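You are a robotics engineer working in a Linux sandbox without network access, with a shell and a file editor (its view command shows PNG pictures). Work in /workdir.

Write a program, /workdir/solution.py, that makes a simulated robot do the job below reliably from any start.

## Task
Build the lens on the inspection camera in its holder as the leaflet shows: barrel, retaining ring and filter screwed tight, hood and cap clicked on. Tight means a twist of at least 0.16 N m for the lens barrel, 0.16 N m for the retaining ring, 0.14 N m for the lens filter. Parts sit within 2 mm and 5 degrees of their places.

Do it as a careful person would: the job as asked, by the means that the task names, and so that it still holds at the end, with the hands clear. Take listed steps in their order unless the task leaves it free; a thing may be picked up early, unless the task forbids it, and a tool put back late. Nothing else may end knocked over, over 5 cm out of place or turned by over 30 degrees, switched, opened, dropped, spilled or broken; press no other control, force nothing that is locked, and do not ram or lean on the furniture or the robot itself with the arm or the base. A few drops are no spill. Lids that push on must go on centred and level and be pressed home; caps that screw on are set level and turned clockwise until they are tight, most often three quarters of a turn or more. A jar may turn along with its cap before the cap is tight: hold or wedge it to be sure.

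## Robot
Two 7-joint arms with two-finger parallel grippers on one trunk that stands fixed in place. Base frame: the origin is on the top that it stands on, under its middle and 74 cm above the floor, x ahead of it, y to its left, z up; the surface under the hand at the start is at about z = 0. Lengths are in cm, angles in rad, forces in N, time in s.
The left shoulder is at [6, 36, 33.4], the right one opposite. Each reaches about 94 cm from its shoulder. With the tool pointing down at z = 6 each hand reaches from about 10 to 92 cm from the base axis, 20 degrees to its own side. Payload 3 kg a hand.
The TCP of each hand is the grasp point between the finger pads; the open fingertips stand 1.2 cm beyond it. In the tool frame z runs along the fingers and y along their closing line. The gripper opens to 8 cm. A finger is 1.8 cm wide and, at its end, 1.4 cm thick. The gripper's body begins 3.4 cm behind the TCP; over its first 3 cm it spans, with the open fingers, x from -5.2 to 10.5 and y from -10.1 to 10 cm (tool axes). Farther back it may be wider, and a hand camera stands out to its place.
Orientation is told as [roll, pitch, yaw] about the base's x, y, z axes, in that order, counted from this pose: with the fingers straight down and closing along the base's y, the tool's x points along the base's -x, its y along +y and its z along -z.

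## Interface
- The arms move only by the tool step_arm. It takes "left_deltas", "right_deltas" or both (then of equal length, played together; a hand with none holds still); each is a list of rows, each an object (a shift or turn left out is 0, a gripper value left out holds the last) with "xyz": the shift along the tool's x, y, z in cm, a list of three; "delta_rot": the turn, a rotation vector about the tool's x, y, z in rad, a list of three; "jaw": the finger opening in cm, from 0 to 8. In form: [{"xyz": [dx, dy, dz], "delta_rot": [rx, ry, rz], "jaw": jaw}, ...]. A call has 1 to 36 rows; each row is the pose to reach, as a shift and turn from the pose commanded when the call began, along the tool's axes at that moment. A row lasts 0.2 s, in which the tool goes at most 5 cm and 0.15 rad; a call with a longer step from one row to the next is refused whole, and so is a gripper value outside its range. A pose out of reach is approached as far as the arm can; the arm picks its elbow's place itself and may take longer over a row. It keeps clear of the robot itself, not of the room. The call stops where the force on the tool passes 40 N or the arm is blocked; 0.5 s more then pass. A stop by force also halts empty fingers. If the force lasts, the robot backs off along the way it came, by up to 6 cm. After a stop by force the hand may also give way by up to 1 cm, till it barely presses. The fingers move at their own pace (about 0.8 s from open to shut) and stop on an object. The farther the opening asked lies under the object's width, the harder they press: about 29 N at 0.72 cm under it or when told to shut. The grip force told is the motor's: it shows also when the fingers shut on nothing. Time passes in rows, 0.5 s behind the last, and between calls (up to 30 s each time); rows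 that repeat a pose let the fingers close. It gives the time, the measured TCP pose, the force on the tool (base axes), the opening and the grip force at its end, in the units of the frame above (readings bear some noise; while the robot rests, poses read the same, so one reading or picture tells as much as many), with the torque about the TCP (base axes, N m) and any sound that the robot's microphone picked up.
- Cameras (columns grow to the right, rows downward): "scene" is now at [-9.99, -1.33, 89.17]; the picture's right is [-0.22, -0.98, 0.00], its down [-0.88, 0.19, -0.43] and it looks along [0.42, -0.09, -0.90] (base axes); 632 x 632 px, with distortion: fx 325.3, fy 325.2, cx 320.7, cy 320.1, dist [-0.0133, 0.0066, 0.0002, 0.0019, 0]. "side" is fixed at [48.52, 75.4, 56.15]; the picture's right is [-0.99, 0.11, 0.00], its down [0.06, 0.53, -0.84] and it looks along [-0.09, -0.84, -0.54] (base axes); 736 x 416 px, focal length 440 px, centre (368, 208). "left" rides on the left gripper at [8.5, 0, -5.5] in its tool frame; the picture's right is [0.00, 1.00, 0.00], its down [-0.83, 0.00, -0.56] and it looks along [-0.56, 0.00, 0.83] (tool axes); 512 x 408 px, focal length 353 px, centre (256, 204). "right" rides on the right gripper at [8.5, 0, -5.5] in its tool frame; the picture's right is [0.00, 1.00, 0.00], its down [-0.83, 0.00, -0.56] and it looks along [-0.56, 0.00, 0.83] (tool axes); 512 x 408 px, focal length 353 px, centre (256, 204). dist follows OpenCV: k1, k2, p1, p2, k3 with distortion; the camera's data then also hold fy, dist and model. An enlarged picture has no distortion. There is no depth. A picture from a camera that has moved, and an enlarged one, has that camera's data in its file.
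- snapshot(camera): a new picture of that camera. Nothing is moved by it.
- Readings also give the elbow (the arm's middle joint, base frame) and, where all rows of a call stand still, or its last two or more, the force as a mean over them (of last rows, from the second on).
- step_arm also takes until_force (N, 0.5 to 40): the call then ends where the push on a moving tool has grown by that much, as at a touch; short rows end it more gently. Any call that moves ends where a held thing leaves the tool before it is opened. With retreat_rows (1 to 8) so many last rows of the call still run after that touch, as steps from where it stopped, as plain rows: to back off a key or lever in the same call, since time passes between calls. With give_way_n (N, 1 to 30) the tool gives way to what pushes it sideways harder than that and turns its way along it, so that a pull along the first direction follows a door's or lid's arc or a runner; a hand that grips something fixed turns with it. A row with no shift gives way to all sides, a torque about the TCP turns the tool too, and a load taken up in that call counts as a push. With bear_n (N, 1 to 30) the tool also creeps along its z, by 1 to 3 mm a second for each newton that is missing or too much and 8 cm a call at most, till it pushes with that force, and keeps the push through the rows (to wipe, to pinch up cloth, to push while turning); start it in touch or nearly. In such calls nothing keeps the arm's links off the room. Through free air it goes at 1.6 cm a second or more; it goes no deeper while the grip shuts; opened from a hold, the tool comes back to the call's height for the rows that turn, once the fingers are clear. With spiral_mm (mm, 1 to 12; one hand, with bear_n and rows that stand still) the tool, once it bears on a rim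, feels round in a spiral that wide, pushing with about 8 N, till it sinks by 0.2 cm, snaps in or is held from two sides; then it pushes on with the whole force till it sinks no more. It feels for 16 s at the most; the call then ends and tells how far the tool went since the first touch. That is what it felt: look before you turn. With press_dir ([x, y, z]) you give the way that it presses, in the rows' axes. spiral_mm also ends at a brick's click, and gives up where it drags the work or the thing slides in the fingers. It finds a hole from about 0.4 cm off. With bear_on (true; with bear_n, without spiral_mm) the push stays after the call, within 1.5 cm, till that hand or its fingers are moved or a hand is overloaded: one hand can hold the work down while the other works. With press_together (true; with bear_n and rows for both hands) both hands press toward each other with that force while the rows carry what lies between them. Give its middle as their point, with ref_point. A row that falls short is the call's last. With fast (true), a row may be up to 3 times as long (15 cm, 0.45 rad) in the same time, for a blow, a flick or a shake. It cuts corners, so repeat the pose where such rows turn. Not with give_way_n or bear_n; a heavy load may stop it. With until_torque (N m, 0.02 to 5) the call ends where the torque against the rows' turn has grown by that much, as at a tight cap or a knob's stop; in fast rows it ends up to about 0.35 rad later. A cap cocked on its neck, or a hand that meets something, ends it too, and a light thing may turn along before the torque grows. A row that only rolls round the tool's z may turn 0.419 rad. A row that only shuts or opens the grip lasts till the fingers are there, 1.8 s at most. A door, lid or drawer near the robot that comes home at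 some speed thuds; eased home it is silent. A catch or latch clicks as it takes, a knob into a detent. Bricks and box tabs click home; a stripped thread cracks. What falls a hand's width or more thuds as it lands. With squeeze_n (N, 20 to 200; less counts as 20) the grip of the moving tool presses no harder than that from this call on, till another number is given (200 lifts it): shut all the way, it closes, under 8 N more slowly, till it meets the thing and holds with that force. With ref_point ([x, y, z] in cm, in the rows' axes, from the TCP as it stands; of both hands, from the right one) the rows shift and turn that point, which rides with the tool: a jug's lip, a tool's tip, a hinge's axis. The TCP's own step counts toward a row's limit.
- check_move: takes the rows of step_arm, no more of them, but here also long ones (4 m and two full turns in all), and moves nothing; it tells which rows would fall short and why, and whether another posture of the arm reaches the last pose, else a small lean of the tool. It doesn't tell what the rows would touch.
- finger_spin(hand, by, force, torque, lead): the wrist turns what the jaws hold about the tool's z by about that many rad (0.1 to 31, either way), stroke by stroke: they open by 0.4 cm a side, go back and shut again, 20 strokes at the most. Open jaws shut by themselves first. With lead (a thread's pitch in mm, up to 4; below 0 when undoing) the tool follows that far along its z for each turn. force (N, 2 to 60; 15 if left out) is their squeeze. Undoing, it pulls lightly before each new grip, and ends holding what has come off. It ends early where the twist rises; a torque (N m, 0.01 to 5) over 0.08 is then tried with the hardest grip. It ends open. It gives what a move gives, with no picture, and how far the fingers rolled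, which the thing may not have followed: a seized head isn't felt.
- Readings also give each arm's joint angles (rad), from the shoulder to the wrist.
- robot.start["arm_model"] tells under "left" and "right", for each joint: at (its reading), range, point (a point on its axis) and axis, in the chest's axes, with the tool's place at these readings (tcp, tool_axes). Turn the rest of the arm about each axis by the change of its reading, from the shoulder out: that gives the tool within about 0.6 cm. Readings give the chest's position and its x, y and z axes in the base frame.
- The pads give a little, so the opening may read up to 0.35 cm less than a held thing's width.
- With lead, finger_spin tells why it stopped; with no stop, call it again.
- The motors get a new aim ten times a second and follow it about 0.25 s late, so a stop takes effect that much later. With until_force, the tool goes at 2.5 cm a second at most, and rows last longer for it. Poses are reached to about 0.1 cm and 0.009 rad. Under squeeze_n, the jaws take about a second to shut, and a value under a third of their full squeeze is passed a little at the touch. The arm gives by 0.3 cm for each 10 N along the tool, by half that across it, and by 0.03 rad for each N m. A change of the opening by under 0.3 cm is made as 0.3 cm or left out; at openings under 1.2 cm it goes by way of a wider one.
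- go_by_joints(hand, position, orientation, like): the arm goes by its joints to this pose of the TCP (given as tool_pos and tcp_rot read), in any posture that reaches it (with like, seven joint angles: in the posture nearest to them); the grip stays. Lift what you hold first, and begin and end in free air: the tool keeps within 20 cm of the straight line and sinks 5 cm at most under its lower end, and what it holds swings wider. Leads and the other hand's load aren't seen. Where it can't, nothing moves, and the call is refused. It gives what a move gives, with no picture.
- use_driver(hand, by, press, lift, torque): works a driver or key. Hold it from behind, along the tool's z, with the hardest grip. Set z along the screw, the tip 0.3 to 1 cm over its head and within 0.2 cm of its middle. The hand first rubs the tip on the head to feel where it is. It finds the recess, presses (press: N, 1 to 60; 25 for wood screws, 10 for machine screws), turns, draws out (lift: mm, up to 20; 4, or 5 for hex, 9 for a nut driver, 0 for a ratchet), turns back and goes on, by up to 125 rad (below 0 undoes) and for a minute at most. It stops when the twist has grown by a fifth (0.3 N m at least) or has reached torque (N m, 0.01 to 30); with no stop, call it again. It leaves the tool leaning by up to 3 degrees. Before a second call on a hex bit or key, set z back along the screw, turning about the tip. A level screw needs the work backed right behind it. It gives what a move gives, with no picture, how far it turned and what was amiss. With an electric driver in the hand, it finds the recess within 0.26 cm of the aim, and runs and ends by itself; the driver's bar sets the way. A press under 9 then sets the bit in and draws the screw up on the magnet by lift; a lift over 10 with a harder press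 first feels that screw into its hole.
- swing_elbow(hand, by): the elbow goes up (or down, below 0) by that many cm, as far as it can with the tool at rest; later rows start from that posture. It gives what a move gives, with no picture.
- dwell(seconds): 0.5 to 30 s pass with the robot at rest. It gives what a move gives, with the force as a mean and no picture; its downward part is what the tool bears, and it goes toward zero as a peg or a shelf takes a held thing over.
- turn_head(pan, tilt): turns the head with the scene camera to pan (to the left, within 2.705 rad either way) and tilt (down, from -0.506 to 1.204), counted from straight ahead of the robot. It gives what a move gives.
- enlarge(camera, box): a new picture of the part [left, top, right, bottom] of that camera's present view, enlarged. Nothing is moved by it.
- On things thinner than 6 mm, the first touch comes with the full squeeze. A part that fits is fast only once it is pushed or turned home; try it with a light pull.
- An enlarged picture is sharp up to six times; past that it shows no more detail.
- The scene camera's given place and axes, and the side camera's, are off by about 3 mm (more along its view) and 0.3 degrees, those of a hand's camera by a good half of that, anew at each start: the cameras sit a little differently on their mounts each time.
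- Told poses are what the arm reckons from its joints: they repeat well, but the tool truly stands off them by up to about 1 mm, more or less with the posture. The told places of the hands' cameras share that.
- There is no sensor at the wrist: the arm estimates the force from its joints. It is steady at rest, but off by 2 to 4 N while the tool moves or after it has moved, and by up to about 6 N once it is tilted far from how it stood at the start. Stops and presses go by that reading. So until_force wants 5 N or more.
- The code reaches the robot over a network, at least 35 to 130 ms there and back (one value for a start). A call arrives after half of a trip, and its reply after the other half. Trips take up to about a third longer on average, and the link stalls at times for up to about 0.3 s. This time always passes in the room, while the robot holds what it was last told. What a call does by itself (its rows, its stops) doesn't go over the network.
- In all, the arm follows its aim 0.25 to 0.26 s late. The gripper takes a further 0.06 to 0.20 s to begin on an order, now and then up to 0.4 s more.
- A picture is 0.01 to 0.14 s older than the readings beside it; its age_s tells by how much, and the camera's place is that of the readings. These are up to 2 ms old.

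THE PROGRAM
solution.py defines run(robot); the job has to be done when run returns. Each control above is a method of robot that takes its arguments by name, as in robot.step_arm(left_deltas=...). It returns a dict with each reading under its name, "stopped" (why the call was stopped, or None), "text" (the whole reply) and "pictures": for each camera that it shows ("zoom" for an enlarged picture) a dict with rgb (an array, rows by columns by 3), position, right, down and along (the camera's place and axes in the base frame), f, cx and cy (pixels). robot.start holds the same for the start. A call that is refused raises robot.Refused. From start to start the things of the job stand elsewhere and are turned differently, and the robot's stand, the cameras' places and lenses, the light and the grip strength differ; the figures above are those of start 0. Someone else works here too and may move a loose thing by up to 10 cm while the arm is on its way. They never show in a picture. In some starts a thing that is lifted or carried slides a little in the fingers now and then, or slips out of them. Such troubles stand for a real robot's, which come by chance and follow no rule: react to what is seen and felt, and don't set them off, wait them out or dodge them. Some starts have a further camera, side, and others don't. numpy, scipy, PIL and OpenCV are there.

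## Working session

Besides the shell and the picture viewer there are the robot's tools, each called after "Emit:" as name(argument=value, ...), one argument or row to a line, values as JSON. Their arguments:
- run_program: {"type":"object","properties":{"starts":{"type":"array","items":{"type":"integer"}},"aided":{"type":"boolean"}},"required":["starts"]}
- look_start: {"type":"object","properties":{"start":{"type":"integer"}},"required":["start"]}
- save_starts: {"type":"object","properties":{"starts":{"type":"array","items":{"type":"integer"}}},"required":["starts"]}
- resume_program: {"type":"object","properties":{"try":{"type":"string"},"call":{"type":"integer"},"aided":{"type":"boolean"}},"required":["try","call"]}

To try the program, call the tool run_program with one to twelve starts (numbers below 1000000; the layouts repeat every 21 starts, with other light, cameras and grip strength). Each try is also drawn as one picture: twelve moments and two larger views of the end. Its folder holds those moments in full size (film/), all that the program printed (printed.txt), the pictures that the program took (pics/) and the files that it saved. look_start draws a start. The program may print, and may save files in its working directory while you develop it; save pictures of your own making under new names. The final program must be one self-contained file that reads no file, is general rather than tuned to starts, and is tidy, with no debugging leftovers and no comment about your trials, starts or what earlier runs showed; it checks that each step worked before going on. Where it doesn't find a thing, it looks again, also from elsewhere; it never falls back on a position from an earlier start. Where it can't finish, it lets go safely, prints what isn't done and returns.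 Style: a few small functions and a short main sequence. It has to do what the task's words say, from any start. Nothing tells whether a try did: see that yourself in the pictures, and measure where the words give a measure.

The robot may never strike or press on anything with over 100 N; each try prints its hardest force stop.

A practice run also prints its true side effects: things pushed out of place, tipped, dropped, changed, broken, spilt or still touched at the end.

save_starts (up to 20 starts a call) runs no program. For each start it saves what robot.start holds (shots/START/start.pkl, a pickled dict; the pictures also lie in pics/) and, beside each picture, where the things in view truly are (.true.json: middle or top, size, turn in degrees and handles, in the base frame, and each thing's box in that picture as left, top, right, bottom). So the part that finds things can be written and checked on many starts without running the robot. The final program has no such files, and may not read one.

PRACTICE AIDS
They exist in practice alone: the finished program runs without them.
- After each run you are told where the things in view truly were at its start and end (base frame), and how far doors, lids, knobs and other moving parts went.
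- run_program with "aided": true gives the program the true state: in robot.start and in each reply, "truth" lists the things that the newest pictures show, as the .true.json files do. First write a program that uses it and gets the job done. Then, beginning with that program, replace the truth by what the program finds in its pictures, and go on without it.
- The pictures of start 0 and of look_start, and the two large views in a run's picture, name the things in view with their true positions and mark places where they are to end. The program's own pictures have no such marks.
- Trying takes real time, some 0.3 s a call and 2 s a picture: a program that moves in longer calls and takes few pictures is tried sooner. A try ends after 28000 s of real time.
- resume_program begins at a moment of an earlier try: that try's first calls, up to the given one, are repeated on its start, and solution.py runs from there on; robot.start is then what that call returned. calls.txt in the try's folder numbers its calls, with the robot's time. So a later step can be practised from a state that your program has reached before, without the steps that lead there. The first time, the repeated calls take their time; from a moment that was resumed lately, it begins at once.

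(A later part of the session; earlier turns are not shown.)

```bash
cd /workdir && cat src/g_job.py; cat dev/r2.py
```

```text
# ---------------------------------------------------------------- the job

VIEWPOINTS = ((27, 11, 0, 0), (29, 11, 0, 20), (29, 11, 0, 42), (29, 34, 0, 42), (29, 34, 0, 20), (27, 34, 0, 0),
              (33, 24, 80, 0))              # of each hand's camera: x, y to its own side, yaw, tilt
MOUNT_VIEWS = ((0, 0, 10), (0, 5, 3.5), (0, 0, 3), (80, 0, 3), (-80, 0, 3), (-170, 0, 3))   # twist, aside, above
PROUD = {"set": 0.0, "screw": 0.3, "click": 0.15}   # how far over its seat a part rests till it is fastened
TIGHT, TIGHT_ENOUGH = 0.3, 0.21             # N m
PITCH = 0.75                                # mm
TRIES = 8


def camera_fit(views, top):
    """The camera's error and the mount's top that best explain where each picture shows that top."""
    def misses(v):
        result = [v[:3] / 0.2, v[3:6] / 0.004]
        for picture, seen in views:
            local, corrected = (seen - picture.position) @ picture.axes, picture.corrected(v[:6])
            miss = ([*v[6:], top[2]] - corrected.position) @ corrected.axes - local
            result.append(miss @ axes_about(unit(local)) / [0.015, 0.015, 0.1])
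        return np.concatenate(result)
    fit = least_squares(misses, np.r_[np.zeros(6), top[:2]], loss="soft_l1", x_scale="jac")
    log("camera", fit.x[:3], fit.x[3:6] * 1000, fit.x[6:], (fit.fun[6:].reshape(-1, 3) * [0.15, 0.15, 1]).ravel())  #dev
    return fit.x[:6], np.r_[fit.x[6:], top[2]]


def ended_tight(stopped):
    """Whether a spin's reason for stopping tells of enough twist."""
    twist = re.search(r"([\d.]+) N m", stopped or "")
    return float(twist[1]) >= TIGHT_ENOUGH if twist else "torque asked" in (stopped or "")


class Job:
    def __init__(self, robot):
        readings = dict(robot.start)
        self.arms = [Arm(robot, name, readings) for name in ("left", "right")]
        self.bench = Bench()
        self.planner = Planner(self.bench, self.arms)
        self.active = self.arms[0]          # only one arm works at a time; the other waits aside
        self.searches = 0                   # how many have left a part unfound

    # -- getting about

    def travel(self, arm, goal, then=()):
        """Goes there if there is a clear way, and on from there; returns whether it did."""
        if goal is not arm.home:
            self.park(self.arms[arm is self.arms[0]])
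            self.active = arm
        jaw = 2 * arm.load.radius if arm.load else 8
        postures = self.planner.hand_room(arm.load, [goal], jaw)[0] > 0 and self.planner.postures(arm, [goal, *then])
        if postures and not any("no clear posture" in arm.objections([pose]) for pose in (goal, *then)):
            for height, posture in itertools.product((5, 1), postures):
                way = self.planner.route(arm, posture, jaw, height)
                if way and arm.swing(way, goal) and not (then and "short" in arm.objections(then)):
                    return True
        return False

    def park(self, *arms):
        for arm in arms or self.by_turns():
            if np.linalg.norm(arm.aim[0] - arm.home[0]) > 1 and not self.travel(arm, arm.home):
                raise Trouble(f"the {arm.name} arm has no way out")

    def by_turns(self):
        return sorted(self.arms, key=lambda arm: arm is not self.active)

    def reach_lens(self, arm, aside, high, low):
        """Goes beside the lens, in a posture from which the TCP can go down its axis between these heights."""
        for twist in np.roll([0, -30, 30, -60, 60, -90, 90], -self.planner.whim):
            R = arm.facing(arm.mount, deg(twist))
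            R = arm.righted(R) if arm.load else R
            over, home = ((np.r_[arm.mount[:2], z], R) for z in (high, low))
            if self.travel(arm, (over[0] - aside * R[:, 0], R), [over, home]):
                return
        raise Trouble("the lens is out of reach")

    # -- finding things

    def tour(self):
        """Yields the hand cameras' pictures from all over the bench, from elsewhere after a search in vain."""
        shift = np.sin(self.searches * np.array([2.4, 1.3, 4.0])) * [3, 5, 2]
        for arm in self.by_turns():
            for x, y, yaw, tilt in VIEWPOINTS:
                R = tool_axes(arm.side * deg(yaw), deg(tilt))
                if self.travel(arm, (shift + [x, arm.side * y, 38] - R @ CAMERA_PLACE, R)):
                    arm.open()
                    yield arm, arm.picture()
                else: log("no way to viewpoint", arm.name, x, y, yaw, tilt)  #dev

    def locate(self):
        """Finds the loose parts by an enlarged look at every spot; at first the mount too, and later also what has tumbled."""
        bench, sightings, looked = self.bench, [], []
        first = bench.mount.foot is None
        for part in bench.loose():
            part.astray |= part.foot is None and not first
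        for arm, picture in self.tour():
            for spot in find_spots(picture):
                known = any(score > 0.5 and body(seen).distance(spot) < 0.5 for _, seen, score in sightings)
                if not known and bench.in_sight(spot, picture.position) and sum(apart(spot, s) < 2.5 for s in looked) < 2:
                    looked.append(spot)
                    zoom = arm.picture(spot, 7.5)
                    for part in bench.loose() + [bench.mount] * first:
                        sightings += [(part, *guess) for guess in bench.guesses(part, spot, zoom, 4)]
        if first:
            mounts = [(score, seen) for part, seen, score in sightings if part is bench.mount and score > 0.1]
            if not mounts:
                self.searches += 1
                raise Trouble("the camera is not to be seen")
            bench.mount = replace(max(mounts, key=lambda found: found[0])[1], patch=None)
        bench.assign(sightings)
        self.searches += any(part.foot is None for part in bench.loose())
        log("located", len(looked), [p.name for p in bench.loose() if p.foot is None], [(p.name, p.middle, p.axis, round(max(s for q, _, s in sightings if q is p), 2)) for p in bench.loose() if p.astray and p.foot is not None])  #dev

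    def calibrate(self, arm):
        """Finds how the hand's camera truly sits, from views of the mount from all round."""
        mount, views = self.bench.mount, []
        arm.camera_error = np.zeros(6)
        for twist, aside, above in MOUNT_VIEWS:
            R = arm.facing(mount.top, deg(twist))
            if self.travel(arm, (mount.top + above * UP - aside * R[:, 0], R)):
                picture = arm.picture(mount.middle, 4)
                seen, fit = recognise([mount], picture, grid(span(1, 0.1), span(1, 0.1), [0]), rise=0.2, lean=0)
                note(picture, seen, "mount", fit)  #dev
                if fit > 0.15:
                    views.append((picture, seen.top))
        if len(views) < 3:
            raise Trouble("the camera's mount is not to be seen")
        arm.camera_error, arm.mount = camera_fit(views, mount.top)
        mount.foot = arm.mount - mount.height * UP

    def survey(self):
        self.park()
        self.bench.learn([picture for _, picture in self.tour()])
        self.bench.mount = replace(MOUNT)
        self.locate()
        for arm in self.by_turns():
            self.calibrate(arm)

    # -- handling a part

    def inspect(self, arm, part, pose):
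        """Measures a loose part from close by; returns the pose of the grasp moved along with it."""
        picture = arm.picture(part.middle, max(part.radius, part.height / 2) + 2)
        lying = abs(part.axis[2]) < 0.7
        guesses = [part.turned(turn(yaw * UP) @ part.axis) for yaw in span(0.15 * lying, 0.05)]
        seen, fit = recognise(guesses, picture, grid(span(1, 0.1), span(1, 0.1), [0]), part, lean=0.01 + 0.02 * lying)
        if not self.bench.is_propped(part):
            seen = self.bench.at_rest(seen)
        if part.astray:
            seen, fit = best_of((seen, fit * 0.8 ** self.bench.is_propped(part)), *self.bench.guesses(part, part.middle, picture, 1.5))
        note(picture, seen, "inspect", fit, seen.foot - part.foot, seen.axis)  #dev
        swung, alike = turn(np.cross(part.axis, seen.axis) * UP), part.axis @ seen.axis > math.cos(deg(15))
        pose = seen.middle + swung @ (pose[0] - part.middle), swung @ pose[1]
        if fit < 0.28:
            self.bench.lose(part)
            raise Trouble(f"the {part.name} is not where it was")
        part.move_to(seen)
        if not alike:
            raise Trouble(f"the {part.name} lies otherwise than it seemed")
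        return pose

    def take(self, part):
        """Lifts the part; returns the arm and how awkward its grasp is."""
        for arm, pose, jaw, awkward in self.planner.picks(part, self.arms, self.active)[:150]:
            if self.travel(arm, withdrawn(pose), [raised(pose, 3), pose]):
                break
        else:
            if self.planner.whim % 3 == 2:
                self.bench.lose(part)
                self.searches += 1
            raise Trouble(f"the {part.name} is out of reach")
        log("take", part.name, arm.name, "twist", arm.twist(*pose), "z", pose[1][:, 2], "jaw", jaw, "awkward", awkward, pose[0])  #dev
        arm.open()
        pose = self.inspect(arm, part, pose)
        above = part.middle[2] + part.depth + 2.8 - pose[0][2]
        arm.go([raised(pose, above)], jaw=jaw)
        pose = self.inspect(arm, part, pose)
        arm.follow([raised(pose, above), pose], step=0.6, until_force=10)
        log("  down", arm.pose()[0] - pose[0])  #dev
        seen = replace(part)
        part.move_to(None)
        if np.linalg.norm(arm.pose()[0] - pose[0]) > 0.45:
            raise Trouble(f"something bars the way to the {part.name}")
        arm.grasp(seen)
        arm.rise(2.5)
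        return arm, awkward

    def examine(self, arm):
        """Measures how the load sits in the fingers, in which it may have slid."""
        if not arm.holds():
            raise Trouble(f"the {arm.load.name} has slipped out")
        part, (p, R) = arm.carried(), arm.pose()
        picture = arm.picture(part.middle, max(part.radius, part.height / 2) + 1.7)
        seen, fit = recognise([part], picture, grid(span(0.3, 0.1), span(0.1, 0.1), [0]) @ R.T, part, lean=0.03)
        guesses = [part.swung(R[:, 1] * lean, p) for lean in span(0.5, 0.1)]
        free = recognise(guesses, picture, grid(span(1.2, 0.1), [0], span(1.2, 0.1)) @ R.T, **LOOSELY)
        slid, better = best_of(polish(*free, picture), polish(seen, fit, picture))
        note(picture, seen, "held", fit, R.T @ (seen.foot - part.foot), np.degrees(R.T @ (seen.axis - part.axis)), "| free", better, R.T @ (slid.foot - part.foot), np.degrees(R.T @ (slid.axis - part.axis)), "gap", arm.read("finger_gap"))  #dev
        if max(fit, better) > 0.2:
            arm.hold(slid if better > 1.25 * fit else seen)

    def put_down(self, arm):
        """Sets the load down at a free place."""
        part = self.bench.named(arm.load.name)
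        self.examine(arm)
        for rest, pose in itertools.islice(self.planner.rests(arm), 20):
            if self.travel(arm, raised(pose, 2), [pose, withdrawn(pose)]):
                break
        else:
            raise Trouble(f"there is no room to set the {part.name} down")
        axis = pose[1] @ arm.load.axis
        self.examine(arm)
        pose, fall = setting(arm, self.bench.floor(rest.middle), arm.righted(pose[1], axis))
        log("put down", arm.twist(*pose), pose[1][:, 2], pose[0], "axis", axis, "fall", fall)  #dev
        arm.go([raised(pose, 1)], step=0.5, until_force=12)
        arm.follow([raised(pose, -0.15 * (fall == 0))], step=0.15, until_force=6)
        log("  set", arm.pose()[0] - pose[0])  #dev
        if arm.pose()[0][2] > pose[0][2] + 0.7:
            raise Trouble(f"something is in the way of the {part.name}")
        part.move_to(rest)
        arm.release(part.jaw)
        arm.go([withdrawn(arm.aim)], step=1.5)

    def fetch(self, part):
        """Takes the part standing and from above, setting it down on the way if that needs a new grasp."""
        for _ in range(6):
            arm, awkward = self.take(part)
            if not awkward:
                return arm
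            self.put_down(arm)
        raise Trouble(f"the {part.name} cannot be taken from above")

    def make_room(self, part):
        """Moves what the lens would bar once it is taller, and what bars the way to this part."""
        others = [other for other in self.bench.loose() if other is not part and other.foot is not None]
        for other in others:
            if self.bench.near_lens(other, 16) and self.planner.will_be_barred(other):
                self.put_down(self.take(other)[0])
        for other in sorted(others, key=lambda other: apart(other.middle, part.middle)):
            if apart(other.middle, part.middle) < 10 and not self.planner.within_reach(part) and self.planner.within_reach(other):
                self.put_down(self.take(other)[0])

    # -- building

    def in_place(self, arm, part, proud=0.0):
        """The part as it would sit on the lens."""
        among = [other for other in self.bench.built if other is not part]
        return replace(part, foot=np.r_[arm.mount[:2], part.seat + proud], axis=UP, patch=None, among=among)

    def find_entry(self, arm):
        """The middle of the lens's front."""
        front = self.bench.front()
        expected = self.in_place(arm, front)
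        picture = arm.picture(expected.top, front.radius + 1)
        seen, fit = recognise([expected], picture, grid(span(0.5, 0.05), span(0.5, 0.05), [0]), expected, rise=0, lean=0.004)
        note(picture, seen, "top", fit, seen.top - expected.top)  #dev
        if fit < 0.15:
            if self.planner.whim and front.joint == "set" and front is not self.bench.mount:
                self.bench.built.pop().move_to(None)        # not seen again: it may have been knocked off
            raise Trouble(f"the {front.name} is not to be seen on the lens")
        return np.r_[(seen.top + np.clip(expected.top - seen.top, -0.03, 0.03))[:2], self.bench.lens_height()]

    def insert(self, arm, part):
        """Lowers the load onto the lens till it sits or the palm is down, and lets go of it."""
        below = arm.load.foot[2]
        self.reach_lens(arm, 5, self.bench.lens_height() + 1.5 + below, part.seat + below)
        self.examine(arm)
        if arm.load.foot[2] - TIP > part.shoulder - 0.2:
            raise Trouble(f"the {part.name} has slid in the fingers")
        entry = self.find_entry(arm)
        start = arm.bringing(entry + 0.25 * UP, arm.righted(arm.aim[1]))
        arm.go([raised(start, 1.2), start], step=1, until_force=12)
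        arm.home_in(start)
        arm.snapped = False
        lowest = max(part.seat - 0.2, entry[2] + 0.4 - PALM - arm.load.foot[2])
        deep_enough = max(lowest, part.seat) + 0.65 * min(entry[2] - part.seat, 0.9)
        for force in (7, 9, 11):
            stopped = arm.follow([raised(arm.aim, lowest - arm.carried().foot[2])], step=0.15, until_force=force)
            log("  lowered", arm.carried().foot - [*entry[:2], part.seat], bool(stopped), arm.read("ft_force"), "gap", arm.read("finger_gap"))  #dev
            if arm.carried().foot[2] < deep_enough or not arm.holds(fully=True):
                part.move_to(part.at(np.r_[entry[:2], part.seat]))
                return arm.release(part.jaw)
        raise Trouble(f"the {part.name} does not go in")

    def surround(self, arm, part):
        """Sets the open fingers upright round the part on the lens, as far down as the palm allows."""
        z = max(part.seat + PROUD[part.joint] / 2 + part.grip + TIP, self.bench.lens_height() + 0.4 - PALM)
        if apart(arm.aim[0], part.foot) > 1.5:
            self.reach_lens(arm, 0, max(self.bench.lens_height(), part.top[2]) + 4, z)
        arm.go([(np.r_[part.foot[:2], z], tool_axes(yaw_of(arm.aim[1])))], step=1, jaw=part.jaw, until_force=12)

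    def look_at_seat(self, arm, part):
        """The part as it is seen on the lens, or None, and whether that is in its place."""
        expected, best = self.in_place(arm, part, PROUD[part.joint]), (None, 0.28)
        for rise in (0, 2, 3):
            if rise:
                arm.rise(rise, jaw=8)
            picture = arm.picture(expected.middle, max(part.radius, part.height / 2) + 1.5)
            shifts = grid(span(0.3, 0.1), span(0.3, 0.1), np.arange(0, 1.5, 0.1))
            seen, fit = recognise([expected], picture, shifts, expected, rise=0.1, lean=0.04)
            note(picture, seen, "seat", fit, seen.foot - expected.foot, np.degrees(seen.axis[:2]))  #dev
            off = seen.middle - expected.middle
            if fit > 0.28 and off[2] < 0.25 and np.linalg.norm(off) < 0.55 and seen.axis[2] > math.cos(deg(6)):
                return seen, True
            best = best_of(best, (seen, fit))
        return best[0], False

    def screw(self, arm, part):
        """Turns the part clockwise till it is tight; undoes it again if it jams early or never bites."""
        rolled = 0
        for torque in (TIGHT, TIGHT, TIGHT, TIGHT_ENOUGH, TIGHT_ENOUGH):
            self.surround(arm, part)
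            reply = arm.spin(by=13, torque=torque, lead=PITCH)
            rolled += reply["fingers rolled"]
            if ended_tight(reply["stopped"]):
                if rolled > 9:
                    return True
                break
        arm.spin(by=-31, lead=-PITCH)
        return False

    def click(self, arm, part):
        """Presses the part with the fingertips on its rim till it snaps."""
        for force, swing in ((28, 0), (36, 1), (36, -2)):
            arm.go([(part.top + (TIP + 0.7) * UP, arm.aim[1])], step=1)
            arm.go([(arm.aim[0], turn(swing * UP) @ arm.aim[1])], jaw=part.width - 1.5)
            arm.grip(part.width - 1.5)
            arm.follow([raised(arm.aim, -2.2)], step=0.08, until_force=force)
            log("  press", arm.pose()[0] - part.top - TIP * UP, arm.read("ft_force"), arm.snapped)  #dev
            arm.follow([(part.top + (TIP + 0.7) * UP, arm.aim[1])], step=0.5)
            if arm.snapped:
                return True
        return False

    def build_next(self):
        """Builds the next part in. One that is nowhere on the bench may have dropped onto the lens."""
        part = self.bench.loose()[0]
        if part.foot is None:
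            self.locate()
        if part.foot is None:
            part.move_to(self.in_place(self.active, part))
        if not self.bench.near_lens(part, 1):
            self.make_room(part)
            self.insert(self.fetch(part), part)
        arm = self.active
        self.surround(arm, part)
        seen, sits = self.look_at_seat(arm, part)
        if sits and (part.joint == "set" or (self.screw if part.joint == "screw" else self.click)(arm, part)):
            self.bench.built.append(part)
            return
        if seen:
            arm.grip(part.jaw)
            self.surround(arm, part)
        part.move_to(None)
        if seen:
            arm.grasp(seen)
        raise Trouble(f"the {part.name} did not go home")

    # -- after each step

    def clear_off(self):
        """Lifts the working hand clear of the lens or the bench, and empties it."""
        arm, bench = self.active, self.bench
        at_lens = bench.mount.foot is not None and apart(arm.aim[0], bench.mount.foot) < 4
        if arm.load and not arm.holds(fully=at_lens):       # there the fingers may have shut on the barrel
            part = bench.named(arm.load.name)
            part.move_to(self.in_place(arm, part) if bench.near_lens(arm.carried(), 0.5) else None)
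            arm.load = None
        if not arm.load and arm.read("grasp_force") > 5:
            arm.grip(min(arm.read("finger_gap") + 1.2, 8))
        lowest = min(arm.aim[0][2] - TIP, arm.carried().lowest if arm.load else math.inf)
        free = max(part.top[2] for part in (bench.mount, *bench.parts) if bench.near_lens(part, 1)) + 2.3 if at_lens else 4.5
        if lowest < free - 0.3:
            arm.follow([raised(arm.aim, free - lowest)], step=1.5)
        if arm.load:
            self.put_down(arm)

    def persist(self, step):
        """Tries a step till it works."""
        for self.planner.whim in range(TRIES):
            try:
                self.clear_off()
                return step()
            except Trouble as trouble:
                reason = trouble
                log("TROUBLE", self.active.robot.n, trouble)  #dev
        raise reason


def run(robot):
    job = Job(robot)
    try:
        job.persist(job.survey)
        while job.bench.loose():
            job.persist(job.build_next)
    except Trouble as trouble:
        print(f"Not built in, as {trouble}: {', '.join(part.name for part in job.bench.loose())}.")
    try:
        job.persist(job.park)
    except Trouble as trouble:
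        print(f"The hands are not back at rest, as {trouble}.")


def tumble(job, name, how):
    """practice only: leaves a part lying, upside down or on a tray's rim"""
    b = job.bench; part = b.named(name); log('FAULT', name, how)
    if how == 'rim':
        arm, awk = job.take(part)
        spots = [t.middle + t.axes @ (np.array([k * 4, way * (t.half[1] + off), 0]) if t.half[0] > t.half[1] else np.array([way * (t.half[0] + off), k * 4, 0])) for t in b.trays for k in (0, 1, -1, 2, -2) for way in (1, -1) for off in [0.6 if part.radius < 2 else -2.1]]
        for s in spots:
            if min(apart(s, p.middle) for p in b.loose() if p.foot is not None) > 8 and apart(s, b.mount.foot) > 15:
                if job.travel(arm, arm.bringing(s * [1, 1, 0] + 3.5 * UP, arm.righted(arm.facing(s)))): break
        arm.go([raised(arm.aim, -1.7)]); part.move_to(part.at(s * [1, 1, 0] + UP)); arm.release(8); arm.rise(5)
        return
    job.inspect = lambda arm, part, pose: pose; job.examine = lambda arm: None
    try:
        part.move_to(part.turned(-UP))
        for _ in range(4):
            job.put_down(job.take(part)[0])
            if standing(part) or how == 'lying' and abs(part.axis[2]) < 0.7: break
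    finally:
        del job.inspect, job.examine


FAULTS = [('rear lens cell', 'over'), ('short spacer', 'lying'), ('third lens cell', 'rim'), ('lens filter', 'over'), ('lens hood', 'lying'), ('dust cap', 'over'), ('retaining ring', 'rim'), ('focus ring', 'lying')]


def run(robot):
    robot = Counted(robot); t0 = time.time()
    job = load_state(robot, '/workdir/dev/state.pkl') if robot.start['clock'] > 1 else Job(robot)
    try:
        if job.bench.mount.foot is None:
            job.persist(job.survey); save_state(job, robot, 0)
            for name, how in FAULTS:
                try: job.clear_off(); tumble(job, name, how)
                except Trouble as t: log('FAULT', 'failed', t)
            job.clear_off(); save_state(job, robot, 'tumbled')
        places = {name: job.bench.named(name).foot for name, _ in FAULTS}
        for name, _ in FAULTS: job.bench.named(name).move_to(None)
        job.locate(); save_state(job, robot, 'located')
        while job.bench.loose():
            job.persist(job.build_next); save_state(job, robot, len(job.bench.built))
    except Trouble as trouble:
        print("GAVE UP", trouble)
    finally:
        save_state(job, robot, 'end')
        pickle.dump(NOTES, open('notes.pkl', 'wb'))
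    job.persist(job.park)
    print("END calls", robot.n, "real", round(time.time() - t0), "cpu", round(time.process_time()))
```

```bash
cd /workdir && ls runs | tail -12 && grep -h "held" runs/04[2-5]*/log.txt | cut -c1-190 | awk '{print}' | head -120
```

```text
035_start0
036_start0
037_start22
038_start22
039_start22
040_start0
041_start21
041_start23
042_start24
042_start25
042_start26
042_start27
  [14] held rear lens cell 0.75 [ 0.02 -0.01 -0.02] [-0.12  0.45  0.  ] | free 0.77 [ 0.   -0.01 -0.  ] [0.39 0.06 0.  ] gap 3.27 | true [34.0, 3.4] [6.7, 8.1] 0 seen [34.07  3.43] 6.71
  [19] held short spacer 0.6 [-0.02  0.03 -0.03] [-0.01  0.22  0.  ] | free 0.6 [-0.02  0.03 -0.03] [-0.01  0.22  0.  ] gap 3.3 | true [34.1, 3.4] [7.6, 8.9] 0 seen [34.17  3.41] 7.66
  [24] held second lens cell 0.8 [ 0.02  0.   -0.02] [-0.18  0.1   0.  ] | free 0.81 [ 0.03  0.   -0.03] [-0.22  0.15  0.  ] gap 3.3 | true [34.1, 3.5] [8.5, 10.1] 0 seen [34.16  3.47] 8.46
  [29] held aperture stop 0.69 [0.02 0.02 0.01] [ 0.31  0.   -0.  ] | free 0.73 [-0.01  0.02  0.03] [0.64 0.13 0.  ] gap 3.33 | true [34.0, 3.4] [9.7, 11.0] 0 seen [34.09  3.44] 9.74
  [34] held third lens cell 0.73 [ 0.03 -0.02 -0.03] [0.31 0.68 0.01] | free 0.75 [ 0.05 -0.03 -0.04] [0.02 0.86 0.01] gap 3.27 | true [34.1, 3.3] [10.6, 12.0] 0 seen [34.15  3.33] 10.56
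  [39] held long spacer 0.56 [-0.04  0.01 -0.01] [-0.13 -0.36  0.  ] | free 0.64 [-0.11  0.01  0.03] [ 1.16 -0.42  0.01] gap 3.3 | true [34.1, 3.4] [11.6, 13.4] 0 seen [34.17  3.39] 11.58
  [44] held front lens cell 0.75 [-0.04  0.01 -0.05] [-0.15  0.56  0.  ] | free 0.78 [-0.01  0.01 -0.07] [-0.35  0.49  0.  ] gap 3.3 | true [34.1, 3.4] [13.0, 14.6] 0 seen [34.09  3.38] 12.9
  [49] held lens barrel 0.49 [-0.01  0.03  0.06] [-0.03 -0.24 -0.74] | free 0.54 [-0.06  0.01  0.02] [ 0.08 -0.6   1.39] gap 3.96 | true [38.3, -29.3] [2.9, 8.1] 93 seen [ 38.32 -29.38] 5.66
  [50] held lens barrel 0.54 [ 0.03 -0.    0.01] [0.02 0.22 0.52] | free 0.55 [ 0.04  0.03 -0.09] [ 0.08 -0.2   1.75] gap 3.96 | true [28.0, -8.1] [1.7, 8.2] 93 seen [28.05 -8.07] 5.19
  [53] held lens barrel 0.7 [-0.26  0.03  0.24] [-0.2  -0.01 -0.39] | free 0.75 [-0.37  0.03  0.32] [-0.11 -0.03 -0.21] gap 3.93 | true [27.4, -7.4] [2.3, 8.5] 92 seen [27.49 -7.4 ] 5.59
  [54] held lens barrel 0.48 [-0.02  0.    0.05] [-0.05  0.13 -0.09] | free 0.66 [-0.13 -0.01  0.14] [0.04 0.16 0.08] gap 3.93 | true [27.9, -8.0] [2.8, 11.0] 0 seen [28.02 -8.04] 2.78
  [57] held lens barrel 0.47 [0.03 0.06 0.06] [ 0.71 -0.03  0.  ] | free 0.55 [0.02 0.07 0.1 ] [ 0.15 -0.29  0.  ] gap 4.03 | true [33.2, 11.4] [14.3, 22.5] 0 seen [33.18 11.53] 14.19
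  [62] held iris ring 0.56 [-0.06 -0.03  0.01] [1.82 0.39 0.03] | free 0.59 [-0.21 -0.07  0.13] [2.02 0.63 0.04] gap 4.65 | true [34.1, 3.5] [14.2, 15.6] 0 seen [34.13  3.43] 14.14
  [67] held scale ring 0.73 [ 0.03 -0.01  0.03] [-0.13 -0.24  0.06] | free 0.73 [ 0.02 -0.01  0.03] [-0.11 -0.23  0.05] gap 4.65 | true [8.3, -20.6] [2.5, 3.7] 0 seen [  8.35 -20.6 ] 2.5
  [68] held scale ring 0.67 [-0.03  0.1  -0.01] [ 0.21  0.24 -0.1 ] | free 0.69 [-0.03  0.1   0.  ] [ 0.02  0.3  -0.01] gap 4.65 | true [14.1, -20.0] [2.0, 3.2] 0 seen [ 14.14 -19.96] 2.0
  [71] held scale ring 0.56 [-0.03 -0.05  0.  ] [ 1.32 -0.11  0.01] | free 0.59 [-0.02 -0.05 -0.01] [ 1.37 -0.31  0.01] gap 4.62 | true [34.1, 3.4] [14.1, 15.3] 0 seen [34.12  3.42] 14.16
  [77] held focus ring 0.66 [-0.03 -0.04 -0.02] [1.29 0.22 0.02] | free 0.7 [-0.03 -0.04 -0.03] [1.31 0.34 0.02] gap 4.65 | true [33.2, 11.6] [14.2, 17.8] 0 seen [33.23 11.65] 14.19
  [82] held retaining ring 0.39 [-0.01 -0.01  0.  ] [1.99 0.05 0.04] | free 0.44 [-0.07  0.    0.13] [ 0.72 -0.1   0.01] gap 4.65 | true [33.3, 11.6] [14.1, 16.1] 0 seen [33.26 11.55] 14.16
  [87] held lens filter 0.57 [-0.01 -0.    0.02] [-0.64  0.05  0.  ] | free 0.58 [-0.02 -0.01  0.03] [-0.61  0.08  0.  ] gap 4.62 | true [33.3, 11.5] [15.2, 16.6] 0 seen [33.28 11.56] 15.18
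  [92] held lens hood 0.59 [-0.03 -0.    0.04] [-0.14 -0.12  0.  ] | free 0.6 [-0.03 -0.    0.03] [-0.2  -0.17  0.  ] gap 5.35 | true [33.3, 11.6] [16.1, 18.7] 0 seen [33.34 11.62] 16.01
  [97] held dust cap 0.55 [-0.04  0.02  0.03] [-0.27  0.21  0.  ] | free 0.58 [-0.1   0.02  0.08] [0.33 0.18 0.  ] gap 5.21 | true [33.3, 11.5] [18.2, 19.6] 0 seen [33.25 11.56] 18.21
  [14] held rear lens cell 0.75 [ 0.05 -0.08  0.01] [0.2  0.09 0.  ] | free 0.77 [ 0.04 -0.08  0.02] [0.34 0.08 0.  ] gap 3.27 | true [33.4, -7.1] [6.6, 8.1] 0 seen [33.37 -7.13] 6.68
  [19] held short spacer 0.57 [ 0.06  0.03 -0.01] [ 0.12  0.23 -0.  ] | free 0.57 [ 0.07  0.03 -0.02] [0.03 0.25 0.  ] gap 3.23 | true [33.5, -7.1] [7.6, 8.8] 0 seen [33.42 -7.11] 7.65
  [24] held second lens cell 0.79 [-0.02 -0.01 -0.02] [-0.01  0.32  0.  ] | free 0.79 [-0.02 -0.01 -0.02] [-0.01  0.32  0.  ] gap 3.35 | true [33.4, -7.0] [8.5, 10.1] 0 seen [33.38 -7.09] 8.
  [29] held aperture stop 0.69 [-0.12  0.    0.04] [-0.01 -0.14  0.  ] | free 0.69 [-0.12  0.    0.04] [-0.01 -0.14  0.  ] gap 3.25 | true [55.5, 24.0] [2.5, 3.8] 0 seen [55.57 23.84] 2.54
  [30] held aperture stop 0.61 [ 0.07 -0.    0.01] [-0.01  0.36  0.  ] | free 0.64 [ 0.08 -0.    0.01] [-0.02  0.35  0.01] gap 3.25 | true [55.9, 26.1] [1.9, 3.2] 0 seen [55.93 26.  ] 1.94
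   ! 330 go_by_joints stopped (left hand): the held thing left the tool; the commanded pose is now the measured one
TROUBLE 330 the left arm was stopped: stopped (left hand): the held thing left the tool; the commanded pose is now the measured one
  [35] held lens barrel 0.5 [0.01 0.01 0.03] [ 0.04 -0.24  0.7 ] | free 0.5 [0.01 0.01 0.03] [ 0.04 -0.24  0.7 ] gap 4.03 | true [50.9, -30.8] [2.2, 7.3] 93 seen [ 50.96 -30.78] 4.99
  [36] held lens barrel 0.52 [-0.02 -0.    0.02] [-0.04 -0.04 -0.87] | free 0.56 [-0.06 -0.01 -0.  ] [ 0.05 -0.44  0.69] gap 4.03 | true [56.0, -35.9] [1.7, 6.7] 92 seen [ 55.99 -36.04] 4.35
  [40] held aperture stop 0.54 [0.36 0.16 0.03] [-1.49 -2.79  0.09] | free 0.71 [-0.02  0.04  0.36] [0.23 0.12 0.  ] gap 3.23 | true [35.2, -5.2] [9.3, 10.6] 0 seen [34.89 -4.96] 9.63
  [45] held third lens cell 0.69 [-0.12  0.02 -0.05] [ 1.3  -0.38  0.01] | free 0.76 [-0.06  0.02 -0.1 ] [ 0.7  -0.33  0.  ] gap 3.3 | true [33.8, 1.2] [10.7, 12.1] 0 seen [33.82  1.19] 10.6
  [50] held long spacer 0.56 [-0.02 -0.01 -0.03] [0.15 0.94 0.01] | free 0.57 [-0.13 -0.01  0.04] [2.04 1.11 0.04] gap 3.3 | true [33.4, -7.1] [11.6, 13.4] 1 seen [33.34 -7.11] 11.62
  [55] held front lens cell 0.77 [ 0.03 -0.02 -0.01] [-0.16  0.35  0.  ] | free 0.77 [ 0.03 -0.02 -0.01] [-0.16  0.35  0.  ] gap 3.33 | true [33.4, -7.1] [13.0, 14.6] 0 seen [33.42 -7.11] 12
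  [60] held lens barrel 0.72 [0.   0.01 0.02] [-0.06 -0.04 -0.11] | free 0.72 [0.   0.01 0.02] [-0.06 -0.04 -0.11] gap 4.05 | true [55.9, -35.9] [2.0, 7.5] 92 seen [ 55.9  -35.79] 4.92
  [61] held lens barrel 0.73 [ 0.01 -0.01 -0.01] [0.02 0.   0.04] | free 0.73 [ 0.01 -0.01 -0.01] [0.02 0.   0.04] gap 4.05 | true [56.0, -38.0] [2.1, 10.3] 0 seen [ 56.03 -38.04] 2.03
  [64] held lens barrel 0.55 [-0.02 -0.06  0.03] [0.3  0.02 0.  ] | free 0.58 [-0.04 -0.06  0.08] [ 0.07 -0.02  0.  ] gap 4.08 | true [33.8, 1.2] [14.2, 22.4] 0 seen [33.82  1.15] 14.17
  [69] held iris ring 0.54 [0.04 0.07 0.02] [ 1.97 -0.07  0.04] | free 0.58 [0.01 0.07 0.05] [ 2.02 -0.17  0.04] gap 4.62 | true [33.8, 1.1] [14.1, 15.5] 0 seen [33.77  1.12] 14.16
  [71] held iris ring 0.35 [-0.02 -0.05 -0.02] [-2.53  0.76 -0.03] | free 0.55 [ 0.1  -0.03 -0.  ] [-6.78  0.14  0.15] gap 4.62 | true [30.8, -2.8] [14.6, 17.0] 8 seen [30.87 -2.77] 15.09
  [72] held iris ring 0.5 [-0.07 -0.04 -0.02] [-0.05  0.2   0.  ] | free 0.57 [-0.23 -0.12  0.13] [ 0.13  0.5  -0.01] gap 4.62 | true [30.0, 20.0] [2.8, 4.4] 2 seen [30.03 20.01] 2.84
  [75] held iris ring 0.48 [-0.05 -0.02 -0.01] [1.94 0.27 0.03] | free 0.49 [-0.05 -0.02 -0.01] [1.94 0.27 0.03] gap 4.62 | true [31.3, 2.1] [14.3, 15.7] 0 seen [31.37  2.12] 14.28
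  [80] held scale ring 0.61 [-0.06  0.01 -0.  ] [1.51 0.1  0.03] | free 0.61 [-0.06  0.01 -0.01] [1.49 0.13 0.03] gap 4.6 | true [33.8, 1.2] [14.2, 15.4] 0 seen [33.85  1.18] 14.21
  [85] held focus ring 0.65 [-0.03 -0.    0.02] [0.81 0.37 0.01] | free 0.66 [-0.03 -0.    0.02] [0.82 0.39 0.01] gap 4.7 | true [33.8, 1.2] [14.2, 17.8] 0 seen [33.83  1.16] 14.2
  [90] held retaining ring 0.46 [ 0.01 -0.04  0.01] [ 2.12 -0.27  0.05] | free 0.47 [ 0.02 -0.04  0.01] [ 2.12 -0.21  0.05] gap 4.62 | true [33.8, 1.1] [14.2, 16.2] 0 seen [33.77  1.11] 14.2
  [95] held lens filter 0.49 [-0.06  0.01  0.02] [-0.63 -0.22  0.  ] | free 0.49 [-0.16  0.02  0.11] [1.46 0.94 0.03] gap 4.6 | true [33.7, 1.1] [15.3, 16.7] 0 seen [33.76  1.11] 15.22
  [100] held lens hood 0.6 [-0.04  0.01  0.05] [ 0.3  -0.29  0.  ] | free 0.61 [-0.01  0.01 -0.05] [1.19 0.02 0.01] gap 5.28 | true [21.4, -4.1] [4.5, 7.1] 0 seen [21.47 -4.08] 4.48
  [101] held lens hood 0.59 [ 0.04  0.01 -0.01] [-0.07  0.02 -0.  ] | free 0.64 [ 0.04  0.01 -0.01] [-0.08 -0.14  0.  ] gap 5.28 | true [32.0, -20.0] [2.8, 5.5] 0 seen [ 32.01 -20.05] 2.8
  [106] held lens hood 0.64 [ 0.   -0.03  0.06] [ 0.26 -0.21  0.  ] | free 0.65 [ 0.02 -0.03  0.05] [-0.41  0.11  0.  ] gap 5.3 | true [35.3, -0.9] [16.0, 18.6] 0 seen [35.34 -0.96] 15.97
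  [111] held dust cap 0.62 [-0.04 -0.05 -0.02] [0.38 0.24 0.  ] | free 0.64 [-0.02 -0.05 -0.04] [0.18 0.25 0.  ] gap 5.17 | true [38.5, 8.4] [3.4, 4.7] 0 seen [38.56  8.37] 3.31
  [112] held dust cap 0.61 [ 0.08 -0.02  0.05] [-0.7  -0.07 -0.  ] | free 0.66 [ 0.05 -0.03  0.07] [-0.34 -0.04 -0.  ] gap 5.17 | true [33.9, 14.0] [2.8, 4.2] 1 seen [33.87 14.  ] 2.79
  [115] held dust cap 0.51 [ 0.05 -0.    0.04] [-0.5   0.31  0.  ] | free 0.61 [-0.03 -0.01  0.1 ] [0.29 0.14 0.  ] gap 5.17 | true [33.4, -7.1] [18.1, 19.4] 0 seen [33.41 -7.14] 18.1
  [14] held rear lens cell 0.75 [-0.03 -0.01 -0.03] [ 0.19  0.02 -0.  ] | free 0.75 [-0.03 -0.01 -0.03] [ 0.19  0.02 -0.  ] gap 3.28 | true [27.9, 11.8] [6.7, 8.1] 0 seen [27.88 11.77] 6.74
  [19] held short spacer 0.39 [ 0.04 -0.03 -0.01] [-0.35  0.14 -0.  ] | free 0.51 [-0.23  0.02  0.19] [ 2.44 -1.58  0.09] gap 3.25 | true [28.6, 3.1] [7.7, 8.9] 0 seen [28.59  3.18] 7.69
  [24] held second lens cell 0.69 [-0.02 -0.   -0.02] [ 0.81 -0.05  0.  ] | free 0.69 [-0.02 -0.   -0.02] [ 0.81 -0.05  0.  ] gap 3.3 | true [28.6, 3.1] [8.5, 10.1] 0 seen [28.64  3.11] 8.51
  [29] held aperture stop 0.73 [-0.06  0.04 -0.01] [ 0.52 -0.35  0.  ] | free 0.75 [-0.07  0.04 -0.  ] [ 0.74 -0.35  0.01] gap 3.3 | true [28.7, 3.1] [9.7, 11.0] 0 seen [28.64  3.18] 9.73
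  [34] held third lens cell 0.39 [0.34 0.06 0.  ] [ 0.06 -0.22  0.  ] | free 0.5 [-0.4   0.07  0.34] [ 4.5  -2.87  0.27] gap 3.28 | true [28.6, 3.2] [10.6, 12.0] 0 seen [28.5   3.47] 10.61
  [41] held long spacer 0.22 [ 0.33 -0.03  0.01] [0.88 0.41 0.01] | free 0.6 [ 0.16 -0.    0.27] [-1.41  0.01  0.01] gap 3.25 | true [26.2, 2.3] [11.2, 13.1] 1 seen [26.16  2.6 ] 11.54
  [46] held front lens cell 0.37 [ 0.03 -0.04 -0.02] [ 4.2  -1.2   0.17] | free 0.53 [-0.04  0.   -0.01] [ 1.26 -0.37  0.02] gap 3.33 | true [28.6, 3.1] [13.0, 14.6] 0 seen [28.52  3.12] 13.
  [51] held lens barrel 0.61 [ 0.04 -0.02  0.07] [-0.13  0.37 -0.24] | free 0.69 [ 0.08 -0.02  0.04] [-0.16  0.49 -0.3 ] gap 4.03 | true [35.3, -39.6] [2.2, 7.3] 92 seen [ 35.21 -39.58] 4.93
  [52] held lens barrel 0.75 [ 0.01 -0.03  0.23] [-0.98  0.05 -1.79] | free 0.75 [ 0.01 -0.03  0.23] [-0.98  0.05 -1.79] gap 4.03 | true [38.0, -42.0] [1.9, 10.3] 2 seen [ 37.99 -42.04] 1.88
  [55] held lens barrel 0.65 [0.06 0.   0.  ] [ 0.32 -0.04  0.  ] | free 0.65 [0.06 0.   0.  ] [ 0.32 -0.04  0.  ] gap 4.03 | true [27.9, 11.6] [14.2, 22.4] 0 seen [27.87 11.66] 14.17
  [60] held iris ring 0.59 [ 0.02 -0.02 -0.01] [1.72 0.13 0.03] | free 0.59 [ 0.02 -0.02 -0.01] [1.72 0.13 0.03] gap 4.62 | true [27.9, 11.7] [14.1, 15.6] 0 seen [27.88 11.73] 14.19
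  [65] held scale ring 0.59 [-0.   -0.05 -0.04] [1.44 0.47 0.02] | free 0.6 [ 0.02 -0.04 -0.06] [1.41 0.38 0.01] gap 4.62 | true [27.8, 11.7] [14.1, 15.4] 0 seen [27.8  11.69] 14.2
  [74] held focus ring 0.61 [ 0.   -0.02 -0.05] [ 0.89 -0.1   0.  ] | free 0.69 [ 0.02 -0.03 -0.1 ] [ 1.36 -0.12  0.01] gap 4.73 | true [27.8, 11.8] [14.2, 17.8] 0 seen [27.81 11.76] 14.24
  [79] held retaining ring 0.45 [-0.06 -0.04  0.05] [ 0.87 -0.02  0.  ] | free 0.45 [-0.13 -0.06  0.05] [1.91 0.28 0.03] gap 4.65 | true [28.7, 3.1] [14.2, 16.2] 0 seen [28.7   3.13] 14.18
  [84] held lens filter 0.58 [-0.01 -0.01  0.04] [-1.3   0.65  0.02] | free 0.58 [-0.01 -0.01  0.04] [-1.3   0.65  0.02] gap 4.59 | true [27.8, 11.7] [15.1, 16.6] 1 seen [27.81 11.7 ] 15.13
  [89] held lens hood 0.61 [-0.04 -0.03 -0.02] [ 1.14 -0.12  0.02] | free 0.65 [-0.02 -0.03 -0.03] [1.16 0.07 0.02] gap 5.32 | true [27.9, 11.8] [16.0, 18.6] 0 seen [27.84 11.79] 16.05
  [94] held dust cap 0.45 [-0.06 -0.04  0.02] [ 0.45  0.15 -0.15] | free 0.46 [-0.21 -0.04  0.06] [-0.77  0.21  0.26] gap 5.21 | true [10.5, 21.2] [2.5, 3.8] 0 seen [10.47 21.32] 2.51
  [95] held dust cap 0.4 [ 0.04  0.03 -0.01] [ 0.08  0.06 -0.03] | free 0.41 [ 0.05  0.03 -0.01] [ 0.07  0.06 -0.02] gap 5.21 | true [25.9, -10.1] [2.8, 4.2] 1 seen [ 25.93 -10.08] 2.84
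  [98] held dust cap 0.48 [ 0.   -0.05  0.03] [0.13 0.32 0.  ] | free 0.52 [-0.03 -0.05  0.06] [0.59 0.35 0.01] gap 5.18 | true [27.8, 11.6] [18.2, 19.5] 0 seen [27.85 11.69] 18.13
  [14] held rear lens cell 0.71 [ 0.01  0.04 -0.04] [0.81 0.54 0.01] | free 0.75 [ 0.05  0.05 -0.08] [-0.03  0.47  0.  ] gap 3.3 | true [34.1, 3.4] [6.6, 8.0] 0 seen [34.04  3.45] 6.65
  [19] held short spacer 0.57 [-0.03  0.03 -0.01] [-0.07  0.4   0.  ] | free 0.6 [-0.05  0.03  0.  ] [0.06 0.4  0.  ] gap 3.25 | true [34.0, 3.4] [7.7, 8.9] 0 seen [33.95  3.48] 7.66
  [24] held second lens cell 0.69 [ 0.01 -0.05 -0.03] [-0.14  0.2   0.  ] | free 0.69 [ 0.01 -0.05 -0.03] [-0.14  0.2   0.  ] gap 3.26 | true [34.0, 3.4] [8.4, 10.0] 0 seen [33.99  3.44] 8.4
  [29] held aperture stop 0.71 [-0.02  0.06  0.01] [ 0.26 -0.19 -0.  ] | free 0.73 [-0.03  0.05  0.02] [ 0.4  -0.09 -0.  ] gap 3.32 | true [34.0, 3.4] [9.7, 11.0] 0 seen [33.99  3.5 ] 9.7
  [34] held third lens cell 0.73 [ 0.07  0.02 -0.01] [ 0.36 -0.07 -0.  ] | free 0.74 [ 0.07  0.02 -0.01] [ 0.32 -0.09 -0.  ] gap 3.28 | true [10.5, 9.6] [4.6, 6.0] 1 seen [10.49  9.63] 4.6
  [35] held third lens cell 0.78 [ 0.02 -0.05 -0.01] [ 0.22 -0.16  0.  ] | free 0.79 [ 0.02 -0.05 -0.02] [ 0.17 -0.2   0.  ] gap 3.28 | true [34.0, 22.0] [2.7, 4.2] 0 seen [33.99 22.02] 2.76
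  [38] held third lens cell 0.7 [ 0.02 -0.01 -0.02] [ 0.27 -0.13  0.  ] | free 0.71 [ 0.04 -0.01 -0.04] [-0.19  0.27  0.  ] gap 3.3 | true [31.7, 2.3] [10.6, 12.0] 0 seen [31.64  2.36] 10.63
  [43] held long spacer 0.66 [ 0.02 -0.01 -0.07] [0.03 0.89 0.  ] | free 0.68 [ 0.04 -0.01 -0.08] [-0.06  0.9   0.02] gap 3.32 | true [19.7, 43.6] [2.5, 4.4] 1 seen [19.68 43.68] 2.61
  [44] held long spacer 0.63 [ 0.04 -0.02  0.  ] [-0.01  0.09  0.  ] | free 0.63 [ 0.04 -0.02  0.  ] [-0.03  0.09  0.01] gap 3.32 | true [30.1, 54.0] [1.9, 3.7] 0 seen [29.98 54.04] 1.97
  [47] held long spacer 0.53 [ 0.02  0.03 -0.03] [ 0.09 -0.06  0.  ] | free 0.56 [-0.03  0.03  0.15] [-3.05 -0.36  0.07] gap 3.26 | true [34.1, 3.4] [11.5, 13.3] 0 seen [34.05  3.53] 11.56
  [52] held front lens cell 0.68 [ 0.01  0.02 -0.02] [-0.16  0.48  0.  ] | free 0.69 [ 0.03  0.02 -0.03] [-0.27  0.44  0.  ] gap 3.26 | true [34.1, 3.4] [12.9, 14.6] 0 seen [34.02  3.48] 12.
  [57] held lens barrel 0.67 [-0.07  0.12 -0.01] [-0.05 -0.69 -0.09] | free 0.68 [-0.01  0.11 -0.06] [-0.1  -0.47 -0.19] gap 4.05 | true [39.1, -6.7] [3.0, 8.0] 92 seen [39.07 -6.68] 5.68
  [58] held lens barrel 0.74 [ 0.13 -0.01  0.03] [-0.11  0.17 -0.21] | free 0.75 [ 0.12 -0.01  0.04] [-0.1   0.16 -0.19] gap 4.05 | true [38.1, -12.0] [2.9, 11.1] 0 seen [ 38.04 -11.96] 2.82
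  [61] held lens barrel 0.62 [-0.01 -0.05 -0.05] [ 0.16 -0.1   0.  ] | free 0.63 [-0.01 -0.05 -0.05] [ 0.2  -0.09  0.  ] gap 4.05 | true [33.2, 11.5] [14.2, 22.4] 0 seen [33.24 11.51] 14.25
  [66] held iris ring 0.59 [-0.01  0.01 -0.04] [ 0.12  0.55 -0.04] | free 0.6 [-0.02  0.   -0.03] [ 0.19  0.55 -0.06] gap 4.57 | true [7.9, -18.8] [2.6, 4.0] 0 seen [  7.91 -18.76] 2.57
  [67] held iris ring 0.56 [ 0.03 -0.07  0.02] [-0.1  -0.11  0.03] | free 0.59 [ 0.01 -0.07 -0.01] [ 0.79 -0.34 -0.25] gap 4.57 | true [18.0, -18.0] [1.9, 3.4] 0 seen [ 17.91 -17.93] 1.97
  [70] held iris ring 0.56 [-0.04 -0.03  0.02] [ 1.71 -0.05  0.02] | free 0.58 [-0.05 -0.03  0.03] [ 1.75 -0.06  0.02] gap 4.57 | true [34.0, 3.4] [14.2, 15.6] 0 seen [34.01  3.52] 14.25
  [75] held scale ring 0.71 [ 0.03 -0.   -0.08] [ 1.57 -0.29  0.6 ] | free 0.85 [ 0.05 -0.   -0.11] [ 0.74 -0.38  0.28] gap 4.64 | true [39.7, -31.7] [3.3, 4.5] 0 seen [ 39.61 -31.75] 3.36
  [76] held scale ring 0.71 [0.01 0.01 0.  ] [-0.77 -0.09 -0.3 ] | free 0.71 [ 0.02  0.01 -0.  ] [-0.85 -0.1  -0.33] gap 4.64 | true [40.0, -44.0] [1.9, 3.2] 2 seen [ 39.99 -43.99] 2.05
  [79] held scale ring 0.58 [-0.04  0.   -0.03] [1.44 0.01 0.02] | free 0.63 [-0.18  0.07  0.11] [ 1.3  -1.24  0.03] gap 4.62 | true [33.3, 11.5] [14.2, 15.4] 0 seen [33.28 11.52] 14.23
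  [84] held focus ring 0.61 [-0.02 -0.02 -0.05] [0.83 0.1  0.  ] | free 0.69 [-0.   -0.03 -0.06] [0.87 0.13 0.  ] gap 4.66 | true [33.3, 11.6] [14.2, 17.8] 0 seen [33.21 11.53] 14.24
  [89] held retaining ring 0.46 [-0.06 -0.01  0.01] [ 1.03 -0.09  0.01] | free 0.53 [-0.02 -0.02 -0.02] [-0.43  0.3   0.  ] gap 4.62 | true [33.3, 11.5] [14.2, 16.2] 0 seen [33.24 11.52] 14.
  [94] held lens filter 0.34 [ 0.   -0.02  0.01] [-0.67  0.18  0.  ] | free 0.4 [ 0.03 -0.02  0.02] [ 1.17 -1.11  0.03] gap 4.61 | true [33.2, 11.5] [15.2, 16.6] 0 seen [33.22 11.47] 15.2
  [99] held lens hood 0.67 [-0.05 -0.02  0.01] [0.58 0.   0.  ] | free 0.68 [-0.05 -0.02  0.01] [0.57 0.07 0.  ] gap 5.3 | true [34.1, 3.5] [16.0, 18.6] 0 seen [34.13  3.5 ] 16.01
  [104] held dust cap 0.56 [0.   0.02 0.01] [ 0.13  0.07 -0.  ] | free 0.63 [-0.02  0.02  0.03] [0.39 0.07 0.  ] gap 5.17 | true [33.3, 11.5] [18.2, 19.5] 0 seen [33.29 11.54] 18.14
```

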